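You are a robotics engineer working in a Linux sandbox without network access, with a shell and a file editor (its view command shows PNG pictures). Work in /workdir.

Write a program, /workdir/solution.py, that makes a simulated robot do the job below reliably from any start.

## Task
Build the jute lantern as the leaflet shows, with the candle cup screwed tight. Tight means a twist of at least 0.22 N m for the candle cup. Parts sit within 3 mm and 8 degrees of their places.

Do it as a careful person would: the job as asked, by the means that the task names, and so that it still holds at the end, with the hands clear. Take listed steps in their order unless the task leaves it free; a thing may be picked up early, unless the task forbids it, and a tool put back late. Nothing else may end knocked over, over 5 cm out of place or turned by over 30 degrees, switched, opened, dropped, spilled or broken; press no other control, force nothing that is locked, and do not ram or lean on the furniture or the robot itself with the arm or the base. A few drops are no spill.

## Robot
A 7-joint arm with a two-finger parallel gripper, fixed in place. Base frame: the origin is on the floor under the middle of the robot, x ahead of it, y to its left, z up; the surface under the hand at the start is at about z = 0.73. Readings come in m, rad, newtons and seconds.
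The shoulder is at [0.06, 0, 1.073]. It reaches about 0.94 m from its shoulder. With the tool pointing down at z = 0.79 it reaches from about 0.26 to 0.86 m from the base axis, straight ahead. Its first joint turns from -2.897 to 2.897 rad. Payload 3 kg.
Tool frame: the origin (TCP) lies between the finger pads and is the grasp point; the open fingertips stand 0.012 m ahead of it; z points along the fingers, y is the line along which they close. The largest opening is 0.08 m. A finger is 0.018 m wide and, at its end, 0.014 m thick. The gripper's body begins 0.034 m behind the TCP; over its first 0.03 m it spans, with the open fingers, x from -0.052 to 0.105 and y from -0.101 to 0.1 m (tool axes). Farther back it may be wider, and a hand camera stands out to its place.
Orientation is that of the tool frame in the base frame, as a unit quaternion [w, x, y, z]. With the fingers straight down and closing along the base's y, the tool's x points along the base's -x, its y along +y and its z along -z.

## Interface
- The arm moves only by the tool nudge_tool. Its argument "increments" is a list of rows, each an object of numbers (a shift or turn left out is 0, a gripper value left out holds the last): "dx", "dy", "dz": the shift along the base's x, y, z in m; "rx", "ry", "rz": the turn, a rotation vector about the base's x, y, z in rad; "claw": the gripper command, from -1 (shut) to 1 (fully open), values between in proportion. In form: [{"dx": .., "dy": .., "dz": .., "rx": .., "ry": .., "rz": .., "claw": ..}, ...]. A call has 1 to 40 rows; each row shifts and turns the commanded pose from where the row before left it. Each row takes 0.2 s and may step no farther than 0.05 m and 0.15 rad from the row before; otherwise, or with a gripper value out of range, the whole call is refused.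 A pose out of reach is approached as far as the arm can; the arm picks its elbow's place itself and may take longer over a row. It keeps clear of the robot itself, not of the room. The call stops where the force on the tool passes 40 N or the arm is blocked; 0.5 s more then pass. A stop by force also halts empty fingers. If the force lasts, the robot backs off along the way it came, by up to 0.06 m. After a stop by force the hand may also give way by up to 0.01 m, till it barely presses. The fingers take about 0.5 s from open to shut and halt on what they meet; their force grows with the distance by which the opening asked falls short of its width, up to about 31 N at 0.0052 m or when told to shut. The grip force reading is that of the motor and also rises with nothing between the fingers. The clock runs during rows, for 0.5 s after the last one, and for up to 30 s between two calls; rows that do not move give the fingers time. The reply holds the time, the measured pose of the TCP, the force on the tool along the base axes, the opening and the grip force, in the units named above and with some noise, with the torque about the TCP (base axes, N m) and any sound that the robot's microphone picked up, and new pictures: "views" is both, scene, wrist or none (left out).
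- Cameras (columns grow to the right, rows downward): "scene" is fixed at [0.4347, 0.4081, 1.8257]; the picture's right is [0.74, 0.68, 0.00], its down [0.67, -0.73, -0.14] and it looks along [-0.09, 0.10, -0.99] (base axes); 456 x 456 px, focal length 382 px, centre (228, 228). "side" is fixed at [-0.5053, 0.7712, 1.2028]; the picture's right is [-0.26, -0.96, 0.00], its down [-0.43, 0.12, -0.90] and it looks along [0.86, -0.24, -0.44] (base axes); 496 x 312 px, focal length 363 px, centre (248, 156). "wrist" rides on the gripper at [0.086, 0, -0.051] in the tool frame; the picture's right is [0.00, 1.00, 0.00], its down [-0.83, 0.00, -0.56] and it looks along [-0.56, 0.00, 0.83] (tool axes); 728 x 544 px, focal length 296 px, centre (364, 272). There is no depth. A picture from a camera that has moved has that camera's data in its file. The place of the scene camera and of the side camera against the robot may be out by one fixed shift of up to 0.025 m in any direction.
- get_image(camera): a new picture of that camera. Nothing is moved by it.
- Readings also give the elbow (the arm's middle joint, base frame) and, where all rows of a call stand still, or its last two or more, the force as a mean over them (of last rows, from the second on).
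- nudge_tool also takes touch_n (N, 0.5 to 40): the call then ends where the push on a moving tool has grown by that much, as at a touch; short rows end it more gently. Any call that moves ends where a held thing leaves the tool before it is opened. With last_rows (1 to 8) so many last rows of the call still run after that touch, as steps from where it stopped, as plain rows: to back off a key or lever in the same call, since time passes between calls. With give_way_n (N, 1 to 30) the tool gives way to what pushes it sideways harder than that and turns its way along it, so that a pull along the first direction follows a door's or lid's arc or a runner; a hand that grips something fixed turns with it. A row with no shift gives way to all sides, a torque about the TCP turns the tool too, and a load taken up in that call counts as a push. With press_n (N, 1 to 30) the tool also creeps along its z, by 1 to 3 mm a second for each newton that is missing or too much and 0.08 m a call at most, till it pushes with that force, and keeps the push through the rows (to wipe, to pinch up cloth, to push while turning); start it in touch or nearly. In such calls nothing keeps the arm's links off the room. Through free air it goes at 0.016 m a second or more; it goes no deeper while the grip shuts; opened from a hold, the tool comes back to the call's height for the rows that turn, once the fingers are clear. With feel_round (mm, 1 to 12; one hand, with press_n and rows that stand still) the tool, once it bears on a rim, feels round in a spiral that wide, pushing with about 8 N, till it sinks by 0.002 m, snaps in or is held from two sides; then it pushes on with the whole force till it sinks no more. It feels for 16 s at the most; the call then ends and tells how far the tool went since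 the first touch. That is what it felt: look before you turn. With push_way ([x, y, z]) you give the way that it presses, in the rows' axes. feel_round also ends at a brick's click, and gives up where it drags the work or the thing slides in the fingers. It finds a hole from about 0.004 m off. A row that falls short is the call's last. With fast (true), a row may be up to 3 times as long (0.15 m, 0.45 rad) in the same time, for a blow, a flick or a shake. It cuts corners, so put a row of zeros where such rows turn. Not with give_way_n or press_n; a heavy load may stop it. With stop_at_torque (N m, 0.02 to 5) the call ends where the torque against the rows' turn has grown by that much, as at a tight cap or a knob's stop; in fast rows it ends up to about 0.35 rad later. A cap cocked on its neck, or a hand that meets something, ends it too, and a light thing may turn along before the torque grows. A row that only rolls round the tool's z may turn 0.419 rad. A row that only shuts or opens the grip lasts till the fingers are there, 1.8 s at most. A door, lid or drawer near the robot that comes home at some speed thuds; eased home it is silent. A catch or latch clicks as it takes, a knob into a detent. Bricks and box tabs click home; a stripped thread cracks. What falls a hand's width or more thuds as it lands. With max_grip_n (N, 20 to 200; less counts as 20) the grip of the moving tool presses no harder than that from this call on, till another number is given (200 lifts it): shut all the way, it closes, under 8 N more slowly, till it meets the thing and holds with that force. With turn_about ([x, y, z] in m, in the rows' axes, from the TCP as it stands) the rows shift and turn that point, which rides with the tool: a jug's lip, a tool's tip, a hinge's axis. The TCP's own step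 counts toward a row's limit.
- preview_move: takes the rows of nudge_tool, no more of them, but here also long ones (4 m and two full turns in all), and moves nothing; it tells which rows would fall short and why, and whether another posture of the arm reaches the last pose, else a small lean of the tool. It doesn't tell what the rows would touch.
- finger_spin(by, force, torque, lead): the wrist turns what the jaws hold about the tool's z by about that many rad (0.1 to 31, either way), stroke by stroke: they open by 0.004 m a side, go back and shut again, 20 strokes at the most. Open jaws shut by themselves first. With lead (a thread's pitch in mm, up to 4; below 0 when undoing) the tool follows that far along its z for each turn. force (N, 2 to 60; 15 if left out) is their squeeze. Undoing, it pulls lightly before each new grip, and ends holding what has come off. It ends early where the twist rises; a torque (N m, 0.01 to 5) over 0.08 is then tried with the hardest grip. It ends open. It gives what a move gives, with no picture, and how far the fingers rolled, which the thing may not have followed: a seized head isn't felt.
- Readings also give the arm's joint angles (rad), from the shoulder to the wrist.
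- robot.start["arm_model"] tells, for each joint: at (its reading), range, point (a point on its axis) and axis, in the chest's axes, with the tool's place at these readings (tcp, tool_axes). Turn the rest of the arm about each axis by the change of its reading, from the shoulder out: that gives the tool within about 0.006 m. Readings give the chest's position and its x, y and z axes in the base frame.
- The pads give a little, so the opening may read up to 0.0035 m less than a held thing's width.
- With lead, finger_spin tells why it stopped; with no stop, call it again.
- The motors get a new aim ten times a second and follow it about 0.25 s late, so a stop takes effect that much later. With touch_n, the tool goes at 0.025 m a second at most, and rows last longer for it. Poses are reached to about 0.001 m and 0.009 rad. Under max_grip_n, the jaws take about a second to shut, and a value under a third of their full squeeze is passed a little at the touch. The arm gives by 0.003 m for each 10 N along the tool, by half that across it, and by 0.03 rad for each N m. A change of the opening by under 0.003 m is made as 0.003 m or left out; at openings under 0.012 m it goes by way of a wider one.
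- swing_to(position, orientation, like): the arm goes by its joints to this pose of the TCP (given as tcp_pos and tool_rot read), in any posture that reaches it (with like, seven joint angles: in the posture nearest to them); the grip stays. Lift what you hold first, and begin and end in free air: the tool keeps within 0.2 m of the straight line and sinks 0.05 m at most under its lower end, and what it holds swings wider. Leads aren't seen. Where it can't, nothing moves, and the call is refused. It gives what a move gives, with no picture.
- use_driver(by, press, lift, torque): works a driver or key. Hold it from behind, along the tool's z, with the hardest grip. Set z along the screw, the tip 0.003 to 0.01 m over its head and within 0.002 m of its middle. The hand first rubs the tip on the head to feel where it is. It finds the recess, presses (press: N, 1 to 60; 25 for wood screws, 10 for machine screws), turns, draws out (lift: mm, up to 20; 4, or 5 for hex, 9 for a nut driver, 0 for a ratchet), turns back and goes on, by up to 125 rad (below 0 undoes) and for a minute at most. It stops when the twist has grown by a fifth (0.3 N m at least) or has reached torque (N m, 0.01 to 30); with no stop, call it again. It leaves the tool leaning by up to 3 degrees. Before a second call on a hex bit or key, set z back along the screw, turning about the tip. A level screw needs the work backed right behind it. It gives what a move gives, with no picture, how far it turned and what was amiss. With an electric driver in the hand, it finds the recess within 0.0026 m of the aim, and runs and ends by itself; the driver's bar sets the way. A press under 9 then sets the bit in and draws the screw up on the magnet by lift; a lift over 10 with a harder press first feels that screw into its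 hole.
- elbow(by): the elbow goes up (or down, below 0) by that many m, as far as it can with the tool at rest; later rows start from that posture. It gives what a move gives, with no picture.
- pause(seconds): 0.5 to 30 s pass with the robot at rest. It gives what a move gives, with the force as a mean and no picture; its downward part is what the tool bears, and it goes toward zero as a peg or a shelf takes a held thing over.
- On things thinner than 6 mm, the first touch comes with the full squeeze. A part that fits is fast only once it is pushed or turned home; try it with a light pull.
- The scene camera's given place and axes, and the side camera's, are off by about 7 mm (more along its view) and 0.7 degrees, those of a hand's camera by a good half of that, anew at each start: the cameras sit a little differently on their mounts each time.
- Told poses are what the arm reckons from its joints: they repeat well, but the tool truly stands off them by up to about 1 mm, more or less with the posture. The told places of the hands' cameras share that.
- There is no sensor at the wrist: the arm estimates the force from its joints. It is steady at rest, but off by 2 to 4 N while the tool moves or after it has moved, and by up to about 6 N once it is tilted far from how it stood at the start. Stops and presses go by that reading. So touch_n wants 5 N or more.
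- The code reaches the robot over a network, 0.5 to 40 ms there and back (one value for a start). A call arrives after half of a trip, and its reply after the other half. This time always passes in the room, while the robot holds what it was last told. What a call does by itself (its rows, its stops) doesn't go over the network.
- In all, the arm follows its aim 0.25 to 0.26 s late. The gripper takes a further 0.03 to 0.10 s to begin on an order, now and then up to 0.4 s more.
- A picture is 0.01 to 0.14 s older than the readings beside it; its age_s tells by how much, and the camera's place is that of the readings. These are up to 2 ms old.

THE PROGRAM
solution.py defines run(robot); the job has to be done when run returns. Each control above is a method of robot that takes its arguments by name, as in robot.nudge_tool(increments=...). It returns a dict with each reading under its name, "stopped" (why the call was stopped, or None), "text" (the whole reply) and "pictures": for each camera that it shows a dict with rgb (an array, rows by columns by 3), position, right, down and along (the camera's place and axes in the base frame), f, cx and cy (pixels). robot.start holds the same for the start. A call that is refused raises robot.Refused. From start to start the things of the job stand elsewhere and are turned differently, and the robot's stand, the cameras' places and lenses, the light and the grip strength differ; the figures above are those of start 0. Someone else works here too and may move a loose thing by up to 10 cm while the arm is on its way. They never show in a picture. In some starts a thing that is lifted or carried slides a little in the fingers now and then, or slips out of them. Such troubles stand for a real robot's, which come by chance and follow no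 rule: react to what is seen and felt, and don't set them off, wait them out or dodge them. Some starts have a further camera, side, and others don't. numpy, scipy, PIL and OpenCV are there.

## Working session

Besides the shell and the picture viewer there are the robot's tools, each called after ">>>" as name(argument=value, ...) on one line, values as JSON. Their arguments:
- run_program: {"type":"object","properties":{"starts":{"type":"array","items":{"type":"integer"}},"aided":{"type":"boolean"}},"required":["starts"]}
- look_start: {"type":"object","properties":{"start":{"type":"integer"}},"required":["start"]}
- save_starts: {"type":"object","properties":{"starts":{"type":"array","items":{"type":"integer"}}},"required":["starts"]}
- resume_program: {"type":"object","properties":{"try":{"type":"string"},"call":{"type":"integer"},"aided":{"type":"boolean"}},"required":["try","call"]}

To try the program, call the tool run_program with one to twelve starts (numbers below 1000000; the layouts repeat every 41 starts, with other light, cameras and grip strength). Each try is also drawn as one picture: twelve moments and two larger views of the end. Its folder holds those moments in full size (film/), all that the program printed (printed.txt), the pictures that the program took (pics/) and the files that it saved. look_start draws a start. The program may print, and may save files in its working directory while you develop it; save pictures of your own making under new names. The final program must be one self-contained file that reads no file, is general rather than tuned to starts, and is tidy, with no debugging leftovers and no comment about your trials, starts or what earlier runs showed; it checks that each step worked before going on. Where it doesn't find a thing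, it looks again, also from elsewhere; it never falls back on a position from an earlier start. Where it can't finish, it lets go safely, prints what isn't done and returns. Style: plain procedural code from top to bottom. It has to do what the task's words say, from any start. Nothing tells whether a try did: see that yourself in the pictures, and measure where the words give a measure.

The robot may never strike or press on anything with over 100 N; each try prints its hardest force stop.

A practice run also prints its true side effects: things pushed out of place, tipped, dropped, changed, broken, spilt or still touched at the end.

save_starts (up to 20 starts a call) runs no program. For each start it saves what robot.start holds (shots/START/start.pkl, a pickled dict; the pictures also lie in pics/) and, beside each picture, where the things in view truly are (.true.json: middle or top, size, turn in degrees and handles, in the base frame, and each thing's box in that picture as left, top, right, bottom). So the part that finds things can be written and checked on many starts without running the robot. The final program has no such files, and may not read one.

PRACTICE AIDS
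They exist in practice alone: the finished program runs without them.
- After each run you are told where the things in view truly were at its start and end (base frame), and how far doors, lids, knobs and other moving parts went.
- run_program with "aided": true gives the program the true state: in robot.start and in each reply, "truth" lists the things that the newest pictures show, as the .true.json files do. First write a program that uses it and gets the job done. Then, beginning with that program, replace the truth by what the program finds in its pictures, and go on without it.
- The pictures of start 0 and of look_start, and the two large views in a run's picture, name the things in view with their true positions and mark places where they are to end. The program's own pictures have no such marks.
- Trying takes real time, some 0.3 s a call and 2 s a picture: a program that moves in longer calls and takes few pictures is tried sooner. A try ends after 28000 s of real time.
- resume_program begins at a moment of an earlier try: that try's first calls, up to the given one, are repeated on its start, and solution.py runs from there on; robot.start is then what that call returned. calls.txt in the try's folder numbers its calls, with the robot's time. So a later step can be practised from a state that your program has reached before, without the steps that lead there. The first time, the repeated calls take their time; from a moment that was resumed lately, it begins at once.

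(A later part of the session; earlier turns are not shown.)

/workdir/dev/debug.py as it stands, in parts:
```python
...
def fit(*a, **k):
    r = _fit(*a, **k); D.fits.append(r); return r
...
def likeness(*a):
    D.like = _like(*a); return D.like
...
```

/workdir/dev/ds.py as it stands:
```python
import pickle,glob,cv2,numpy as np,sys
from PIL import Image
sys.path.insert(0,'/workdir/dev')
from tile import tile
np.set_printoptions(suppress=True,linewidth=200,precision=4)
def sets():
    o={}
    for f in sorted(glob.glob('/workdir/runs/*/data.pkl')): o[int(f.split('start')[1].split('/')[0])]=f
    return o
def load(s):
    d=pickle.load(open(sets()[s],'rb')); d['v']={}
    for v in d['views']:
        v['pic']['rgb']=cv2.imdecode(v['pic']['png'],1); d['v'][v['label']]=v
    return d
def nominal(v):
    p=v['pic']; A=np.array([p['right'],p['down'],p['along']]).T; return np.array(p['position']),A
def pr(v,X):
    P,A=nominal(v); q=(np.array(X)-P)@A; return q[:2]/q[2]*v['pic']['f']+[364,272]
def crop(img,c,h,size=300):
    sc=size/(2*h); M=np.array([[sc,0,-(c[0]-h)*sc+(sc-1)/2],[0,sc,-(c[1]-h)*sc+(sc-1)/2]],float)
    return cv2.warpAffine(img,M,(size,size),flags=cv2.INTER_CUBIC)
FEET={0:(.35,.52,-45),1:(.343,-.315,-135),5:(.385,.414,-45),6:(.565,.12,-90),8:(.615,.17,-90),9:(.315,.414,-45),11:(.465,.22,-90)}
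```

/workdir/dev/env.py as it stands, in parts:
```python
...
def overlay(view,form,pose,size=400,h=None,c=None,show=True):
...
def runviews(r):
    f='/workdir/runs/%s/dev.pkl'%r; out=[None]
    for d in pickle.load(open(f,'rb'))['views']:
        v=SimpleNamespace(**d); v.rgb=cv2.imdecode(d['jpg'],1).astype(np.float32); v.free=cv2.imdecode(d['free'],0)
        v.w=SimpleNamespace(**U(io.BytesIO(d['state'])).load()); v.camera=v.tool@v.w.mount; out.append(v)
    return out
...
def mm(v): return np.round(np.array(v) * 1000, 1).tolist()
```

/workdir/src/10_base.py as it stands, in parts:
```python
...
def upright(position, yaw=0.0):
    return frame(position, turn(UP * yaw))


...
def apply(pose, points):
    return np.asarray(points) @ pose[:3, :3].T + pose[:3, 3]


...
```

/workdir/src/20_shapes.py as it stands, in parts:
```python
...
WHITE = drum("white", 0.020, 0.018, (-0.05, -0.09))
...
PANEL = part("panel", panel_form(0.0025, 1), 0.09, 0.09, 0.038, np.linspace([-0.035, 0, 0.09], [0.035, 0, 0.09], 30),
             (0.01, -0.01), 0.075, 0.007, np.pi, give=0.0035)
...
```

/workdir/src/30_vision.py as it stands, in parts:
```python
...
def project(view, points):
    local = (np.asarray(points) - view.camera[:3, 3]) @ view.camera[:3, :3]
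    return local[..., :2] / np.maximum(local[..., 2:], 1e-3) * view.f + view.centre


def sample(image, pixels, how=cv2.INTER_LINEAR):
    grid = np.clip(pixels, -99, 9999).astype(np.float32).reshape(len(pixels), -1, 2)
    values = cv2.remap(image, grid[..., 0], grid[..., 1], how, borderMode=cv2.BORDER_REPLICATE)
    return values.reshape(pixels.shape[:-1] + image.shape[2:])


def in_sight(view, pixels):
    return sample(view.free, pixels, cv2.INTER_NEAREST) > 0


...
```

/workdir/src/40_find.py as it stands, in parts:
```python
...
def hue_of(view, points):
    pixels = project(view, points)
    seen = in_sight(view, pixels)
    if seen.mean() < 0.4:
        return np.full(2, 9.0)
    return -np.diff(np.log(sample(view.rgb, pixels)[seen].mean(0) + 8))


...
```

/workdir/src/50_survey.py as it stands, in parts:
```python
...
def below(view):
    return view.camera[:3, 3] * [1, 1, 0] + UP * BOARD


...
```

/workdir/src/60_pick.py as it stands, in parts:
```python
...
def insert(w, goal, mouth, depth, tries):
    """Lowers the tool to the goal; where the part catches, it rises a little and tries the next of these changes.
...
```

```bash
cd /workdir; python - <<'P'
import sys; sys.path.insert(0,'/workdir/dev')
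from env import *
V=runviews('043_start58'); ims=[]
true=upright([0.398,0.384,0.738])
for i,v in enumerate(V):
    if not v or not (2<=i<=20 or 56<i<69 or i in(112,113)): continue
    rim=apply(true,WHITE.form.edges[::4,0])
    if in_sight(v,project(v,rim)).mean()>0.8 and np.hypot(*(below(v)-true[:3,3])[:2])<0.3 and v.by in('look_down','examine'):
        w=V[60].w; p,e=fit([v],WHITE.form,true,[0.003,0.003,0.001,0.03,0.03,0],(3,2,1.5,1))
        print(i,v.by,'e %.2f'%e,'like %.2f'%likeness(w,v,WHITE,p),'hue',(hue_of(v,apply(p,WHITE.paint))-w.hue).round(2),'rgb',sample(v.rgb,project(v,apply(p,WHITE.paint))).mean(0).round(),mm(p[:3,3]))
        if i>56: ims.append(overlay(v,WHITE.form,p,260,show=i>111))
print(w.hue)
V=runviews('043_start54'); k=[]
for i in (104,105):
    v=V[i]; k+=[overlay(v,PANEL.form,V[106].w.held.home,390), overlay(v,PANEL.form,upright([0.726,0.282,0.738],np.radians(-42)),390)]
ims=(ims+[np.zeros((260,260,3),np.uint8)]*6)[:4]+ims[-2:]
Image.fromarray(np.vstack([np.hstack(ims),np.hstack(k)])).save('v/a.png')
P
```

```text
2 look_down e 0.52 like 0.24 hue [-0.17 -0.16] rgb [254. 252. 233.] [402.0, 386.4, 738.1]
11 look_down e 0.48 like 0.13 hue [-0.17 -0.19] rgb [254. 254. 240.] [397.3, 385.3, 738.3]
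12 look_down e 0.50 like 0.48 hue [-0.15 -0.14] rgb [254. 247. 223.] [397.5, 382.3, 738.2]
59 look_down e 0.48 like 0.10 hue [-0.17 -0.19] rgb [255. 254. 243.] [397.9, 385.2, 738.3]
60 look_down e 0.52 like 0.23 hue [-0.17 -0.16] rgb [254. 253. 234.] [397.6, 382.5, 738.3]
61 look_down e 0.50 like 0.29 hue [-0.16 -0.15] rgb [254. 251. 230.] [397.1, 383.3, 738.3]
62 look_down e 0.40 like 0.08 hue [-0.17 -0.2 ] rgb [254. 254. 244.] [398.2, 384.7, 738.1]
112 examine e 0.61 like 1.00 hue [-0.05 -0.1 ] rgb [212. 187. 162.] [397.8, 383.5, 738.0]
113 examine e 0.64 like 1.00 hue [-0.05 -0.1 ] rgb [186. 163. 142.] [397.9, 383.5, 738.4]
[0.1743 0.2375]
```

View /workdir/v/a.png

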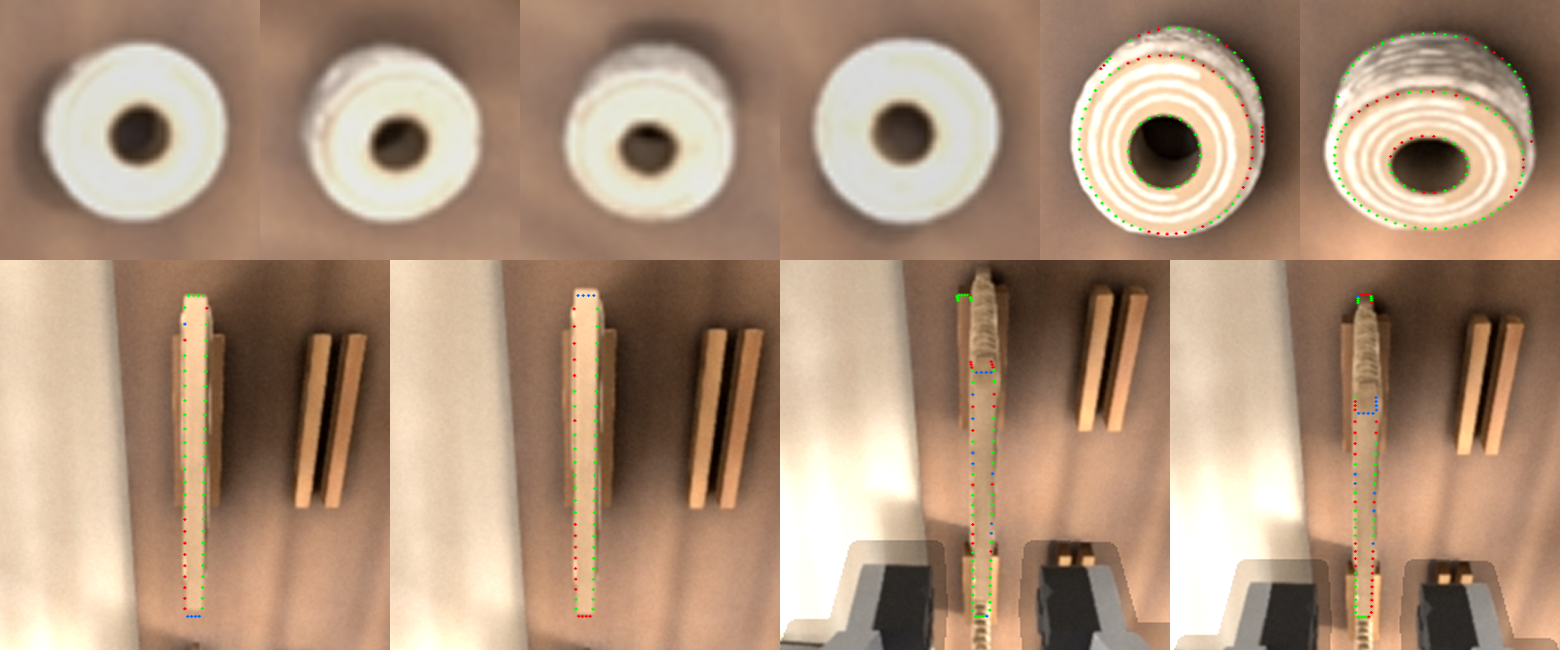

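```bash
cd /workdir && wc -l src/*.py && cat src/10_base.py src/20_shapes.py src/25_clear.py
```

```text
  170 src/10_base.py
  126 src/20_shapes.py
   99 src/25_clear.py
  146 src/30_vision.py
   56 src/35_calib.py
   56 src/40_find.py
  178 src/50_survey.py
  238 src/60_pick.py
  193 src/70_place.py
   65 src/90_run.py
 1327 total
"""Builds the jute lantern: drums and discs, floor, candle cup, candle, four panels, roof."""
from types import SimpleNamespace

import cv2
import numpy as np
from scipy.ndimage import gaussian_filter1d
from scipy.optimize import least_squares
from scipy.spatial.transform import Rotation

TABLE, BOARD = 0.730, 0.738
ARM = np.array([0.06, 0.0, 1.073])
REACH = 0.703
UP = np.array([0.0, 0.0, 1.0])
FLIP = np.diag([-1.0, 1.0, -1.0])


class Trouble(Exception):
    """A step cannot be done the way it was tried."""


# ---------------------------------------------------------------- poses (4 x 4 matrices)

def turn(vector):
    return Rotation.from_rotvec(vector).as_matrix()


def turn_of(matrix):
    return Rotation.from_matrix(matrix).as_rotvec()


def frame(position, axes=np.eye(3)):
    pose = np.eye(4)
    pose[:3, :3], pose[:3, 3] = axes, position
    return pose


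def upright(position, yaw=0.0):
    return frame(position, turn(UP * yaw))


def turns(position, count):
    return [upright(position, 2 * np.pi * k / count) for k in range(count)]


def shifted(pose, by):
    return frame(pose[:3, 3] + by, pose[:3, :3])


def apply(pose, points):
    return np.asarray(points) @ pose[:3, :3].T + pose[:3, 3]


def unit(vectors):
    return vectors / (np.linalg.norm(vectors, axis=-1, keepdims=True) + 1e-12)


def wrap(angle, period=2 * np.pi):
    return (angle + period / 2) % period - period / 2


def bearing(vector):
    return np.arctan2(vector[1], vector[0])


def heading(angle):
    return np.array([np.cos(angle), np.sin(angle), 0.0])


def lean_of(axis):
    """The shortest turn that takes the vertical to this axis."""
    return unit(np.cross(UP, axis)) * np.arccos(np.clip(axis[2], -1, 1))


def yaw_of(axes):
    return bearing((turn(-lean_of(axes[:, 2])) @ axes)[:, 0])


def hand(yaw, pitch=0.0):
    """Tool axes with the fingers down and the camera looking towards yaw; pitch swings the fingers that way."""
    return turn(UP * yaw) @ turn([0, -pitch, 0]) @ FLIP


# ---------------------------------------------------------------- the arm

def side_of(point):
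    return bearing(point - ARM)


def wrist_angle(pose):
    """The hand's yaw against the arm's own direction, counted from the middle of the last joint's range."""
    return wrap(yaw_of(pose[:3, :3] @ FLIP) - side_of(pose[:3, 3]) - 0.8)


def stretch(pose):
    """How far the wrist is from the shoulder when the tool has this pose."""
    arm = pose[:3, 3] - 0.207 * pose[:3, 2] - ARM
    return np.hypot(arm @ pose[:3, 2], np.linalg.norm(np.cross(arm, pose[:3, 2])) - 0.088)


def strain(pose):
    """How awkward a pose is for the arm; above 1 it is out of the question."""
    far, twist = stretch(pose), abs(wrist_angle(pose))
    return 0.1 * max(0, far - 0.66) / 0.04 + 0.02 * twist ** 2 + (far > REACH) + (twist > 2.5)


def within_reach(pose):
    """The pose, drawn in towards the arm as far as that takes."""
    while stretch(pose) > REACH:
        pose = shifted(pose, -0.003 * unit((pose[:3, 3] - ARM) * [1, 1, 0]))
    return pose


def take_reply(w, reply):
    s, x, y, z = reply["tool_rot"]
    w.reply = reply
    w.tool = frame(reply["tcp_pos"], Rotation.from_quat([x, y, z, s]).as_matrix())
    w.width = reply["grip_width"]
    return reply


def way_between(start, goal, step, turn_step):
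    """Poses from start to goal that curve round the arm's base and turn the wrist the way its range allows."""
    ends = [np.r_[side_of(pose[:3, 3]), np.hypot(*(pose[:2, 3] - ARM[:2])), pose[2, 3], wrist_angle(pose),
                  lean_of(-pose[:3, 2])] for pose in (start, goal)]
    change = ends[1] - ends[0]
    length = np.linalg.norm(change[:3] * [max(ends[0][1], ends[1][1]), 1, 1])
    swing = abs(change[0] + change[3]) + np.linalg.norm(change[4:])
    count = int(max(1, np.ceil(length / step), np.ceil(swing / turn_step)))
    return [frame(ARM * [1, 1, 0] + heading(side) * radius + UP * height, turn(lean) @ hand(side + wrist + 0.8))
            for side, radius, height, wrist, *lean in np.linspace(*ends, count + 1)[1:]]


def claw(opening):
    return float(np.clip(opening / 0.04 - 1, -1, 1))


def follow(w, poses, opening=None, **options):
    """Goes through the poses, one a row; gives the reason if the arm was stopped on its way."""
    rows = [dict(zip(("dx", "dy", "dz", "rx", "ry", "rz"),
                     np.r_[pose[:3, 3] - last[:3, 3], turn_of(pose[:3, :3] @ last[:3, :3].T)].tolist()))
            for last, pose in zip([w.tool] + poses, poses)]
    if opening is not None:
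        rows[0]["claw"] = claw(opening)
    for first in range(0, len(rows), 40):
        if take_reply(w, w.robot.nudge_tool(increments=rows[first:first + 40], **options))["stopped"]:
            break
    if w.held and (w.width < 0.6 * w.held.width or w.reply["finger_force"] < 1.5):
        name, w.held = w.held.kind.name, None
        raise Trouble(f"the {name} slipped out of the fingers")
    return w.reply["stopped"]


def move(w, goal, step=0.035, **options):
    return follow(w, way_between(w.tool, goal, step, min(0.14, 8 * step)), **options)


def feel(w, goal, step=0.002):
    """Goes slowly to the goal; tells whether it got there without a touch."""
    return not move(w, goal, step, touch_n=7)


def grip(w, opening):
    """Sets the opening; gives the width at which the fingers come to rest."""
    if take_reply(w, w.robot.nudge_tool(increments=[{"claw": claw(opening)}, {}, {}]))["stopped"]:
        take_reply(w, w.robot.nudge_tool(increments=[{}, {}, {}]))
    return w.width


def at_height(pose, z):
    return shifted(pose, UP * (z - pose[2, 3]))


# ---------------------------------------------------------------- shapes
# An edge sample is a row of five vectors: its point, the edge's direction, the normals of the two faces that
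# meet there, and the side on which it is darker (zero if that depends on the background).

def ring(radius, z, face=1, wall=1, dark=0):
    """The rim of a round face that looks up (face 1) or down; wall -1 is a hole's; dark -1 is darker inside."""
    angles = np.linspace(0, 2 * np.pi, int(np.clip(radius * 3000, 20, 80)), endpoint=False)
    out = np.c_[np.cos(angles), np.sin(angles), 0 * angles]
    return np.stack([out * radius + UP * z, np.cross(UP, out), out * 0 + UP * face, out * wall, out * dark], 1)


def line(start, end, first, second, dark=(0, 0, 0)):
    start, end = np.array(start, float), np.array(end, float)
    count = int(np.clip(np.linalg.norm(end - start) / 0.003, 4, 24))
    shares = (np.arange(count) + 0.75) / (count + 0.5)
    return np.array([[start + (end - start) * share, unit(end - start), first, second, dark] for share in shares])


def around(edges, count=4):
    """The edges, repeated evenly round the vertical."""
    return np.concatenate([edges @ turn(UP * 2 * np.pi * k / count).T for k in range(count)])


def square(half, z, face=1, wall=1, dark=0, length=None):
    length = length or half
    return around(line([half, -length, z], [half, length, z], UP * face, [wall, 0, 0], [dark, 0, 0]))


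def shape(*edges, barrels=(), core=0.0, light=1.0):
    """Barrels are round walls (radius, from, to) seen by their outline; with a core they are a square's corners.

    light weighs brightness against hue.
    """
    return SimpleNamespace(edges=np.concatenate([np.zeros((0, 5, 3)), *edges]), barrels=barrels, core=core, light=light)


def patch(inner, outer, z):
    """Points spread over a level ring."""
    angles, radii = np.arange(90) * 2.4, np.linspace(inner, outer, 90)
    return np.c_[radii * np.cos(angles), radii * np.sin(angles), 0 * radii + z]


def part(name, form, face, height, radius, paint, hue, grip=0.0, width=0.0, period=0.0, squeezes=(), give=0.0075):
    """A part has its origin under its middle. face is the height of the edges that show best from above.

    paint are points that show its hue, which is counted from the foot's. It is held at the height grip, where it
    is width wide; the opening may then read less by give. squeezes are how far under its width the fingers are
    told to close, if not all the way. period is its symmetry (0: round).
    """
    return SimpleNamespace(name=name, form=form, face=face, height=height, radius=radius, paint=paint,
                           hue=np.array(hue), grip=grip, width=width, period=period, squeezes=squeezes or (width,), give=give)


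def drum(colour, radius, height, hue):
    """A drum is squeezed only a little, so that its hole stays round."""
    form = shape(ring(HOLE, height, wall=-1, dark=-1), ring(radius - 0.002, height), ring(radius - 0.0002, 0.0024, -1),
                 barrels=[(radius - 0.0002, 0.0024, height - 0.0024)])
    return part(colour + " drum", form, height, height, radius, patch(0.01, radius - 0.0025, height), hue,
                height - 0.001, 2 * radius, squeezes=(0.006, 0.007, 0.005, 0.008))


def panel_form(thick, end_weight):
    half, top, edges = 0.0378, 0.09, []
    for side in (-1, 1):
        edges.append(line([-half, side * thick, top], [half, side * thick, top], UP, [0, side, 0]))
        edges += [line([side * half, -thick, z], [side * half, thick, z], face, [side, 0, 0])
                  for z, face in ((top, UP), (0, -UP))] * end_weight
        for face in (-1, 1):
            for low, high in ((0, 0.012), (0.081, top)):
                corner = np.array([side * half, face * thick, 0])
                edges.append(line(corner + UP * low, corner + UP * high, [side, 0, 0], [0, face, 0]))
    return shape(*edges)


def lying_panel(name):
    """A panel on its face, with its top towards x."""
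    z = 0.006
    edges = [line([0.045, -0.038, z], [0.045, 0.038, z], UP, [1, 0, 0]),
             line([0.031, -0.028, z], [0.031, 0.028, z], UP, [-1, 0, 0], [-1, 0, 0]),
             line([-0.031, 0.028, z], [0.031, 0.028, z], UP, [0, -1, 0], [0, -1, 0])[::2]]
    edges += [line([0.031, side * 0.038, z], [0.045, side * 0.038, z], UP, [0, side, 0]) for side in (-1, 1)] * 2
    return part(name, shape(around(np.concatenate(edges), 2)), z, 0.007, 0.045, patch(0, 0.03, z), (0, -0.03),
                0.012, 0.076, np.pi, squeezes=(0.018,), give=0.017)


def floor_form():
    ends = [line([0.0405, side * 0.0386, RIM], [0.0455, side * 0.0386, RIM], UP, [0, -side, 0], [0, -side, 0])
            for side in (-1, 1)]
    return shape(square(0.052, RIM), square(0.04585, RIM, wall=-1, dark=-1, length=0.037),
                 square(0.0402, RIM, dark=1, length=0.034), square(0.035, RIM, wall=-1, dark=-1),
                 around(np.concatenate(ends)), ring(0.0139, 0.02), square(0.0044, 0.02, wall=-1, dark=-1, length=0.0035))


HOLE, RIM, SLOT = 0.0075, 0.018, 0.043
BASE, SHOULDER, TENON, STUD = 0.024, 0.136, 0.156, 0.166

FOOT = part("foot", shape(ring(0.0647, 0.022), ring(0.0069, 0.022, -1), ring(0.0061, SHOULDER), ring(0.0021, STUD),
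                          barrels=[(0.0069, BASE, SHOULDER - 0.001), (0.0029, TENON + 0.001, STUD - 0.002)], light=0.4),
            0.022, STUD, 0.065, patch(0.035, 0.06, 0.022), (0, 0))
SQUARE = shape(barrels=[(0.0003, SHOULDER + 0.002, TENON - 0.001)], core=0.0037)
BROWN = drum("brown", 0.029, 0.022, (0.05, 0.02))
RED = drum("red", 0.026, 0.022, (0.21, -0.04))
YELLOW = drum("yellow", 0.023, 0.020, (0.02, 0.17))
WHITE = drum("white", 0.020, 0.018, (-0.05, -0.09))
DISC = part("walnut disc", shape(ring(HOLE, 0.01, wall=-1, dark=-1), ring(0.014, 0.01), ring(0.016, 0.008),
                                 ring(0.016, 0.002, -1), barrels=[(0.016, 0.002, 0.008)]),
            0.01, 0.01, 0.016, patch(0.009, 0.013, 0.01), (0.07, -0.11), 0.0135, 0.032)
FLOOR = part("floor", floor_form(), RIM, 0.02, 0.052, patch(0.017, 0.033, 0.008), (0.01, 0.03), 0.0215, 0.028, np.pi / 2)
CUP = part("candle cup", shape(ring(0.0187, 0.024, wall=-1), ring(0.0218, 0.024), ring(0.0216, 0.008, -1),
                               barrels=[(0.0217, 0.008, 0.023)]),
           0.024, 0.024, 0.022, patch(0.004, 0.021, 0.024), (0.16, 0.88), 0.02, 0.044)
CANDLE = part("candle", shape(ring(0.0174, 0.04), ring(0.0179, 0.003, -1), barrels=[(0.0179, 0.004, 0.039)]),
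              0.04, 0.053, 0.018, patch(0.007, 0.016, 0.04), (-0.1, -0.12), 0.034, 0.036)
PANEL = part("panel", panel_form(0.0025, 1), 0.09, 0.09, 0.038, np.linspace([-0.035, 0, 0.09], [0.035, 0, 0.09], 30),
             (0.01, -0.01), 0.075, 0.007, np.pi, give=0.0035)
EDGE_ON = panel_form(0.002, 3)
FALLEN, LAID = lying_panel("fallen panel"), lying_panel("laid panel")
ROOF = part("roof", shape(square(0.054, 0.013), square(0.054, 0, -1), ring(0.0455, 0.016, dark=1), ring(0.006, 0.036),
                          barrels=[(0.01, 0.023, 0.033)]),
            0.015, 0.036, 0.054, patch(0.02, 0.042, 0.016), (0.01, 0.01), 0.032, 0.02, np.pi / 2)
PEG = part("peg", shape(ring(0.0055, 0.011, dark=1), barrels=[(0.006, 0, 0.01)]), 0.011, 0.011, 0.006,
           patch(0, 0.004, 0.011), (0.1, 0.08))
RINGS = [BROWN, DISC, RED, DISC, YELLOW, DISC, WHITE]
PARTS = RINGS + [FLOOR, CUP, CANDLE] + [PANEL] * 4 + [ROOF]


# ---------------------------------------------------------------- keeping the hand clear

BODY = np.array([[[-0.022, -0.103, -0.11], [0.022, 0.103, -0.034]], [[-0.033, -0.103, -0.11], [0.033, 0.103, -0.053]],
                 [[-0.055, -0.03, -0.11], [0.0, 0.03, -0.046]], [[0.072, -0.018, -0.11], [0.109, 0.018, -0.04]],
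                 [[0.03, -0.018, -0.11], [0.072, 0.018, -0.063]], [[-0.062, -0.062, -0.3], [0.062, 0.062, -0.1]]])


def finger_boxes(opening):
    """The fingers as boxes (low corner, high corner) in the tool's frame."""
    boxes = []
    for half, outer, low, high in ((0.009, 0.014, -0.008, 0.012), (0.0105, 0.021, -0.02, -0.008),
                                   (0.0105, 0.028, -0.036, -0.02)):
        boxes.append([[-half, opening / 2, low], [half, opening / 2 + outer, high]])
        boxes.append([[-half, -opening / 2 - outer, low], [half, -opening / 2, high]])
    return np.array(boxes)


def corners(low, high):
    return np.array(np.meshgrid(*zip(low, high))).reshape(3, -1).T


def thing(kind, pose, score=1.0):
    return SimpleNamespace(kind=kind, pose=pose, score=score)


def bulk(item):
    """Points all over a thing, down to the table."""
    points = apply(item.pose, np.r_[item.kind.form.edges[::2, 0], item.kind.paint[::3], [UP * item.kind.height]])
    if item.kind is FOOT:
        points = np.r_[points, apply(item.pose, ring(0.007, STUD)[::4, 0])]
    points = np.concatenate([points - UP * drop for drop in np.arange(0, points[:, 2].max() - TABLE, 0.012)])
    points = points[points[:, 2] > TABLE]
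    return points[np.unique((points / 0.004).round(), axis=0, return_index=True)[1]]


def obstacles(w, near, but=None):
    """Points on everything known that stands near this place."""
    items = [thing(FOOT, w.foot)] + built(w) + w.loose + w.fixed
    points = np.concatenate([w.leaflet] + [bulk(item) for item in items if item is not but
                                           and np.hypot(*(item.pose[:2, 3] - near[:2])) < 0.3])
    return points[np.hypot(*(points[:, :2] - near[:2]).T) < 0.22]


def built(w):
    """The parts that are on the lantern, with their poses in the room."""
    return [thing(item.kind, w.foot @ item.pose) for item in w.built]


def clearance(tool, opening, points):
    """The smallest gap between the hand and the points; below 0 they are inside it."""
    local = apply(np.linalg.inv(tool), points).astype(np.float32)
    boxes = np.r_[BODY, finger_boxes(opening)].astype(np.float32)
    local = local[(np.abs(local - [0.025, 0, -0.14]) < [0.11, 0.125, 0.175]).all(1)]
    return np.maximum(boxes[:, :1] - local, local - boxes[:, 1:]).max(2).min(initial=0.02)


def lifted_clear(w, pose, opening, also=()):
    """The pose, within reach and raised until the hand is clear of everything."""
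    points = np.concatenate([obstacles(w, pose[:3, 3])] + [bulk(item) for item in also])
    while clearance(within_reach(pose), opening, points) < 0.012:
        pose = shifted(pose, UP * 0.005)
    return within_reach(pose)


def go(w, goal, **options):
    if move(w, goal, **options):
        raise Trouble("the arm met something on its way")


def travel(w, goal, opening=None):
    """Goes to the goal: straight if that is near and free, else up, over everything and down."""
    way = way_between(w.tool, goal, 0.01, 0.1)
    points = obstacles(w, goal[:3, 3]) if len(way) < 12 and not w.held else None
    if points is None or min(clearance(pose, max(opening or 0, w.width), points) for pose in way) < 0.008:
        top = max([TABLE + STUD] + [item.pose[2, 3] + item.kind.height for item in built(w)])
        load = apply(w.held.pose, np.r_[w.held.kind.form.edges[:, 0], [[0, 0, 0]]]) if w.held else np.zeros((1, 3))
        hang = max(0.02, -(load @ w.tool[2, :3]).min(), -(load @ goal[2, :3]).min())
        height = max(top + hang + 0.025, min(w.tool[2, 3], goal[2, 3]))
        if w.tool[2, 3] < height - 0.002:
            go(w, within_reach(at_height(w.tool, height)), step=0.025)
        go(w, within_reach(at_height(goal, max(height, goal[2, 3]))), opening=opening)
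        mend_posture(w)
    go(w, goal, step=0.025, opening=opening)


def mend_posture(w):
    """Brings the elbow back on top if it has wandered to the side."""
    joints = w.reply["joint angles"]
    if abs(joints[2]) > 0.8 and not w.held:
        side = side_of(w.tool[:3, 3])
        like = [side, joints[1] * np.cos(joints[2]), 0.0, joints[3], 0.0, joints[5], -0.8 - wrist_angle(w.tool)]
        go(w, within_reach(at_height(w.tool, max(w.tool[2, 3], 1.08))))
        try:
            take_reply(w, w.robot.swing_to(position=w.reply["tcp_pos"], orientation=w.reply["tool_rot"],
                                           like=[float(angle) for angle in like]))
        except w.robot.Refused:
            take_reply(w, w.robot.elbow(by=0.2))
```

```bash
cd /workdir && cat src/30_vision.py src/35_calib.py src/40_find.py
```

```text
# ---------------------------------------------------------------- pictures

def camera_axes(picture):
    left, _, right = np.linalg.svd(np.array([picture["right"], picture["down"], picture["along"]]).T)
    return left @ right


def snap(w):
    """A picture from the hand's camera, taken at rest."""
    picture = take_reply(w, w.robot.nudge_tool(increments=[{}], views="wrist"))["pictures"]["wrist"]
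    return make_view(w, picture)


def make_view(w, picture):
    """The picture with the poses of tool and camera, and with a mask of what the hand leaves free."""
    tool = frame(w.tool[:3, 3], camera_axes(picture) @ w.told_mount[:3, :3].T)
    rgb = picture["rgb"].astype(np.float32)
    view = SimpleNamespace(rgb=rgb, tool=tool, camera=tool @ w.mount, f=picture["f"],
                           centre=np.array([picture["cx"], picture["cy"]]) - 0.5)
    view.free = np.zeros(rgb.shape[:2], np.uint8)
    view.free[3:int(project(view, apply(tool, [0.022, 0, -0.033]))[1]), 3:-3] = 255
    for low, high in finger_boxes(w.width):
        cover(view, apply(tool, corners(low - 0.002, high + 0.001)))
    return view


def cover(view, points):
    """Takes the area that these points span out of the picture's mask."""
    if apply(np.linalg.inv(view.camera), points)[:, 2].min() > 0.005:
        hull = cv2.convexHull(project(view, points).round().astype(np.int32))
        cv2.fillConvexPoly(view.free, hull, 0)
        cv2.polylines(view.free, [hull], True, 0, 7)


def without(view, items):
    """A copy of the view in which these things are masked out."""
    view = SimpleNamespace(**{**vars(view), "free": view.free.copy()})
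    for item in items:
        cover(view, apply(item.pose, np.r_[item.kind.form.edges[:, 0], [UP * item.kind.height]]))
    return view


def project(view, points):
    local = (np.asarray(points) - view.camera[:3, 3]) @ view.camera[:3, :3]
    return local[..., :2] / np.maximum(local[..., 2:], 1e-3) * view.f + view.centre


def sample(image, pixels, how=cv2.INTER_LINEAR):
    grid = np.clip(pixels, -99, 9999).astype(np.float32).reshape(len(pixels), -1, 2)
    values = cv2.remap(image, grid[..., 0], grid[..., 1], how, borderMode=cv2.BORDER_REPLICATE)
    return values.reshape(pixels.shape[:-1] + image.shape[2:])


def in_sight(view, pixels):
    return sample(view.free, pixels, cv2.INTER_NEAREST) > 0


def outline(view, form, pose):
    """The shape's edge samples that face the camera: points, pixels, normals in the picture and darker sides."""
    eye = apply(np.linalg.inv(pose), view.camera[:3, 3])
    edges = [form.edges]
    for radius, low, high in form.barrels:
        if np.hypot(*eye[:2]) > 1.5 * radius:
            for side in (-1, 1):
                out = heading(bearing(eye) + side * np.arccos((radius + form.core) / np.hypot(*eye[:2])))
                rim = out * radius + np.sign(out) * form.core
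                edges.append(line(rim + UP * low, rim + UP * high, unit(eye - rim), unit(eye - rim)))
    edges = np.concatenate(edges)
    sight = unit(eye - edges[:, 0])
    edges = edges[((edges[:, 2:4] * sight[:, None]).sum(2).max(1) > 0.05)
                  & (np.abs((edges[:, 1] * sight).sum(1)) < 0.985)]
    points = apply(pose, edges[:, 0])
    pixels = project(view, points)
    along, dark = (project(view, apply(pose, edges[:, 0] + edges[:, k] * 1e-4)) - pixels for k in (1, 4))
    normals = unit(along)[:, ::-1] * [-1, 1]
    keep = in_sight(view, pixels) if len(pixels) else np.zeros(0, bool)
    return points[keep], pixels[keep], normals[keep], np.sign((dark * normals).sum(1).round(9))[keep]


def nearest_edges(view, form, pixels, normals, dark, spread):
    """How far along its normal each sample's edge lies in the picture, and how clear that edge is (0 to 1)."""
    blur = np.clip(0.5 * spread, 0.7, 2.5)
    reach = np.ceil(2.5 * spread + 3 * blur)
    steps = np.arange(-reach, reach + 0.1, 0.5)
    across = pixels[:, None] + steps[:, None] * normals[:, None]
    along = (normals[:, ::-1] * [-1, 1])[:, None]
    colours = sum(sample(view.rgb, across + along * k, cv2.INTER_CUBIC) for k in np.array([-1.5, 0, 1.5]) * blur) / 3
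    mean = colours.mean(1, keepdims=True) + 12
    slope = gaussian_filter1d(colours, 2 * blur, axis=1, order=1) * 3 * blur / np.linalg.norm(mean, axis=2, keepdims=True)
    light = (slope * unit(mean)).sum(2)
    hue = np.linalg.norm(slope - light[..., None] * unit(mean), axis=2)
    strength = np.hypot(light * form.light, hue * 3)
    before, here, after = strength[:, 2:-4], strength[:, 3:-3], strength[:, 4:-2]
    peak = (here >= before) & (here > after) & (light[:, 3:-3] * dark[:, None] <= 0)
    offsets = steps[3:-3] + 0.25 * (after - before) / np.maximum(2 * here - before - after, 1e-9)
    clear = peak * here ** 2 / (here ** 2 + 0.06 ** 2)
    best = (peak * here / (here + 0.15) * np.exp(-0.5 * (offsets / spread) ** 2)).argmax(1)
    rows = np.arange(len(best))
    return np.where(peak[rows, best], offsets[rows, best], 0), clear[rows, best]


def fit(views, form, pose, slack, spreads=(3, 2, 1.5, 1, 1), mount_slack=None):
    """Moves the shape until its edges lie on those in the pictures.

    slack tells how far it may shift along and turn about its own axes. With mount_slack the camera's seat on
    the hand is fitted as well. Gives the pose and the share of the edges that were found.
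    """
    slack = np.r_[slack, np.zeros(6) if mount_slack is None else mount_slack]
    total, found = np.zeros(12), 0.0
    for spread in spreads:
        slopes, offsets, clears = [np.zeros((0, 12))], [[]], [[]]
        for view in views:
            points, pixels, normals, dark = outline(view, form, pose)
            if len(points):
                offset, clear = nearest_edges(view, form, pixels, normals, dark, spread)
                local = apply(np.linalg.inv(view.camera), points)
                pull = np.c_[normals * view.f, -((pixels - view.centre) * normals).sum(1)] / local[:, 2:]
                own = pull @ view.camera[:3, :3].T @ pose[:3, :3]
                arms = apply(np.linalg.inv(pose), points)
                slopes.append(np.c_[own, np.cross(arms, own), -pull, -np.cross(local, pull)] * slack)
                offsets.append(offset)
                clears.append(clear)
        slopes, offsets, clears = np.concatenate(slopes), np.concatenate(offsets), np.concatenate(clears)
        if len(offsets) < 12:
            return pose, 0.0
        step = np.zeros(12)
        for scale in (1.0, 0.7, 0.5, 0.4):
            weights = clears / (1 + ((offsets - slopes @ step) / (scale * spread)) ** 2) / spread ** 2
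            step = np.linalg.solve((slopes.T * weights) @ slopes + np.eye(12), (slopes.T * weights) @ offsets - total)
        total += step
        found = np.mean(clears * np.exp(-((offsets - slopes @ step) / 0.9) ** 2))
        step = step * slack
        pose = pose @ frame(step[:3], turn(step[3:6]))
        for view in views:
            view.camera = view.camera @ frame(step[6:9], turn(step[9:]))
    return pose, found


def from_above(view, centre, half, scale):
    """The picture as a map of the level plane through centre: colours, what is in sight, and the map's points."""
    steps = np.arange(-half, half, scale)
    points = np.dstack(np.meshgrid(steps, steps) + (np.zeros((len(steps), len(steps))),)) + centre
    pixels = project(view, points)
    return sample(view.rgb, pixels, cv2.INTER_CUBIC).clip(0), in_sight(view, pixels), points


# ---------------------------------------------------------------- the camera's seat, and the leaflet

def features(view, centre):
    """Distinct spots of the picture: their directions in the camera's axes, and what they look like."""
    colours, seen, points = from_above(view, centre, 0.4, 0.0008)
    grey = np.log(colours.mean(2) + 20)
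    grey = np.clip(128 + 160 * (grey - cv2.GaussianBlur(grey, (0, 0), 12)), 0, 255).astype(np.uint8)
    finder = cv2.SIFT_create(1200, contrastThreshold=0.03, enable_precise_upscale=True)
    spots, looks = finder.detectAndCompute(grey, cv2.erode(seen.astype(np.uint8), np.ones((9, 9))))
    places = points[0, 0] + np.array([spot.pt + (0,) for spot in spots]) * 0.0008
    return unit(apply(np.linalg.inv(view.camera), places)), looks


def sight_lines(cameras, pairs):
    """For spots seen in two pictures: the two cameras' places and the two directions."""
    first, second = cameras[pairs[:, 0].astype(int)], cameras[pairs[:, 1].astype(int)]
    return (first[:, :3, 3], np.einsum("nij,nj->ni", first[:, :3, :3], pairs[:, 2:5]),
            second[:, :3, 3], np.einsum("nij,nj->ni", second[:, :3, :3], pairs[:, 5:8]))


def misses(cameras, pairs):
    """The angle by which each pair of sight lines fails to meet."""
    here, one, there, other = sight_lines(cameras, pairs)
    base = there - here
    return (np.cross(one, other) * base).sum(1) / np.linalg.norm(np.c_[np.cross(one, base), np.cross(other, base)], axis=1)


def calibrate(w, views, centre):
    """Finds the camera's seat that makes the pictures agree; gives the points in space that they share."""
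    spots = [features(view, centre) for view in views]
    pairs = np.array([[i, j, *spots[i][0][best.queryIdx], *spots[j][0][best.trainIdx]]
                      for i in range(len(views)) for j in range(i)
                      for best, second in cv2.BFMatcher().knnMatch(spots[i][1], spots[j][1], k=2)
                      if best.distance < 0.75 * second.distance])
    cameras = np.array([view.camera for view in views])
    pairs = pairs[np.abs(misses(cameras, pairs)) < 0.06]

    def errors(change):
        return np.r_[misses(cameras @ frame(change[:3], turn(change[3:])), pairs), change * 0.15]

    change = np.zeros(6)
    for scale in (0.01, 0.003, 0.0013):
        change = least_squares(errors, change, loss="cauchy", f_scale=scale, x_scale=0.003).x
    correction = frame(change[:3], turn(change[3:]))
    pairs = pairs[np.abs(misses(cameras @ correction, pairs)) < 0.002]
    if len(pairs) < 150:
        raise Trouble("the hand's pictures do not agree with each other")
    w.mount = w.mount @ correction
    for view in views:
        view.camera = view.tool @ w.mount
    here, one, there, other = sight_lines(cameras @ correction, pairs)
    across = np.cross(one, other)
    points = here + one * ((np.cross(there - here, other) * across).sum(1) / (across ** 2).sum(1))[:, None]
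    return points[np.linalg.norm(across, axis=1) > 0.12]


# ---------------------------------------------------------------- finding parts

def scan(view, kind, centre, half, count):
    """The poses near centre at which the part's top edges match the picture best."""
    scale = 0.001
    colours, seen, points = from_above(view, np.r_[centre[:2], centre[2] + kind.face], half + kind.radius * 1.5, scale)
    colours = cv2.GaussianBlur(colours, (0, 0), 0.8)
    level = cv2.GaussianBlur(colours.mean(2), (0, 0), 4)[..., None] + 15
    slope = (cv2.Sobel(colours, -1, 1, 0) + 1j * cv2.Sobel(colours, -1, 0, 1)) / 8 / level
    grain, rise = (slope ** 2).mean(2), slope.mean(2)
    grain, rise = seen * grain / (np.abs(grain) + 0.025 ** 2), seen * rise / (np.abs(rise) + 0.04)
    image = cv2.GaussianBlur(np.dstack([grain.real, grain.imag, rise.real, rise.imag]).astype(np.float32), (0, 0), 0.7)
    edges = kind.form.edges[np.abs(kind.form.edges[:, 0, 2] - kind.face) < 0.0035]
    edges = edges[np.abs(edges[:, 1, 2]) < 0.5]
    size = int(kind.radius * 1.5 / scale)
    yaws = np.arange(0, kind.period, 0.07) if kind.period else [0.0]
    scores = []
    for yaw in yaws:
        at, along, dark = ((edges[:, k, 0] + 1j * edges[:, k, 1]) * np.exp(1j * yaw) for k in (0, 1, 4))
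        stencil = np.zeros((2 * size + 1, 2 * size + 1, 4), np.float32)
        cells = np.round([at.imag / scale, at.real / scale]).astype(int) + size
        np.add.at(stencil, tuple(cells), -np.c_[(along ** 2).real, (along ** 2).imag, dark.real, dark.imag])
        scores.append(cv2.matchTemplate(image, stencil, cv2.TM_CCORR))
    best = np.max(scores, 0)
    rows, columns = np.nonzero(best == cv2.dilate(best, np.ones((13, 13))))
    order = np.argsort(-best[rows, columns])[:count]
    return [upright(points[i + size, j + size] - UP * kind.face, yaws[np.argmax([s[i, j] for s in scores])])
            for i, j in zip(rows[order], columns[order])]


def hue_of(view, points):
    pixels = project(view, points)
    seen = in_sight(view, pixels)
    if seen.mean() < 0.4:
        return np.full(2, 9.0)
    return -np.diff(np.log(sample(view.rgb, pixels)[seen].mean(0) + 8))


def likeness(w, view, kind, pose):
    """How well the hue at this pose agrees with the part's (0 to 1)."""
    miss = np.linalg.norm(hue_of(view, apply(pose, kind.paint)) - w.hue - kind.hue)
    return np.exp(-(miss / (0.09 + 0.3 * np.linalg.norm(kind.hue))) ** 3)


def rate(w, views, kind, pose, spreads=(2, 1.5, 1)):
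    """Fits a part to the pictures; gives a score for its edges and hue, and its pose."""
    pose, edges = fit(views, kind.form, pose, [0.003, 0.003, 0.001 * min(2, len(views)), 0.03, 0.03, 0.05 * bool(kind.period)], spreads)
    return edges * max(likeness(w, view, kind, pose) for view in views), pose


def spot(w, view, kind, centre, half, count=10):
    """Where the part may be in this picture, as (score, pose), the likeliest first."""
    found = [rate(w, [view], kind, pose) for pose in scan(view, kind, centre, half, count) if likeness(w, view, kind, pose) > 0.1]
    return sorted(found, key=lambda entry: -entry[0])
```

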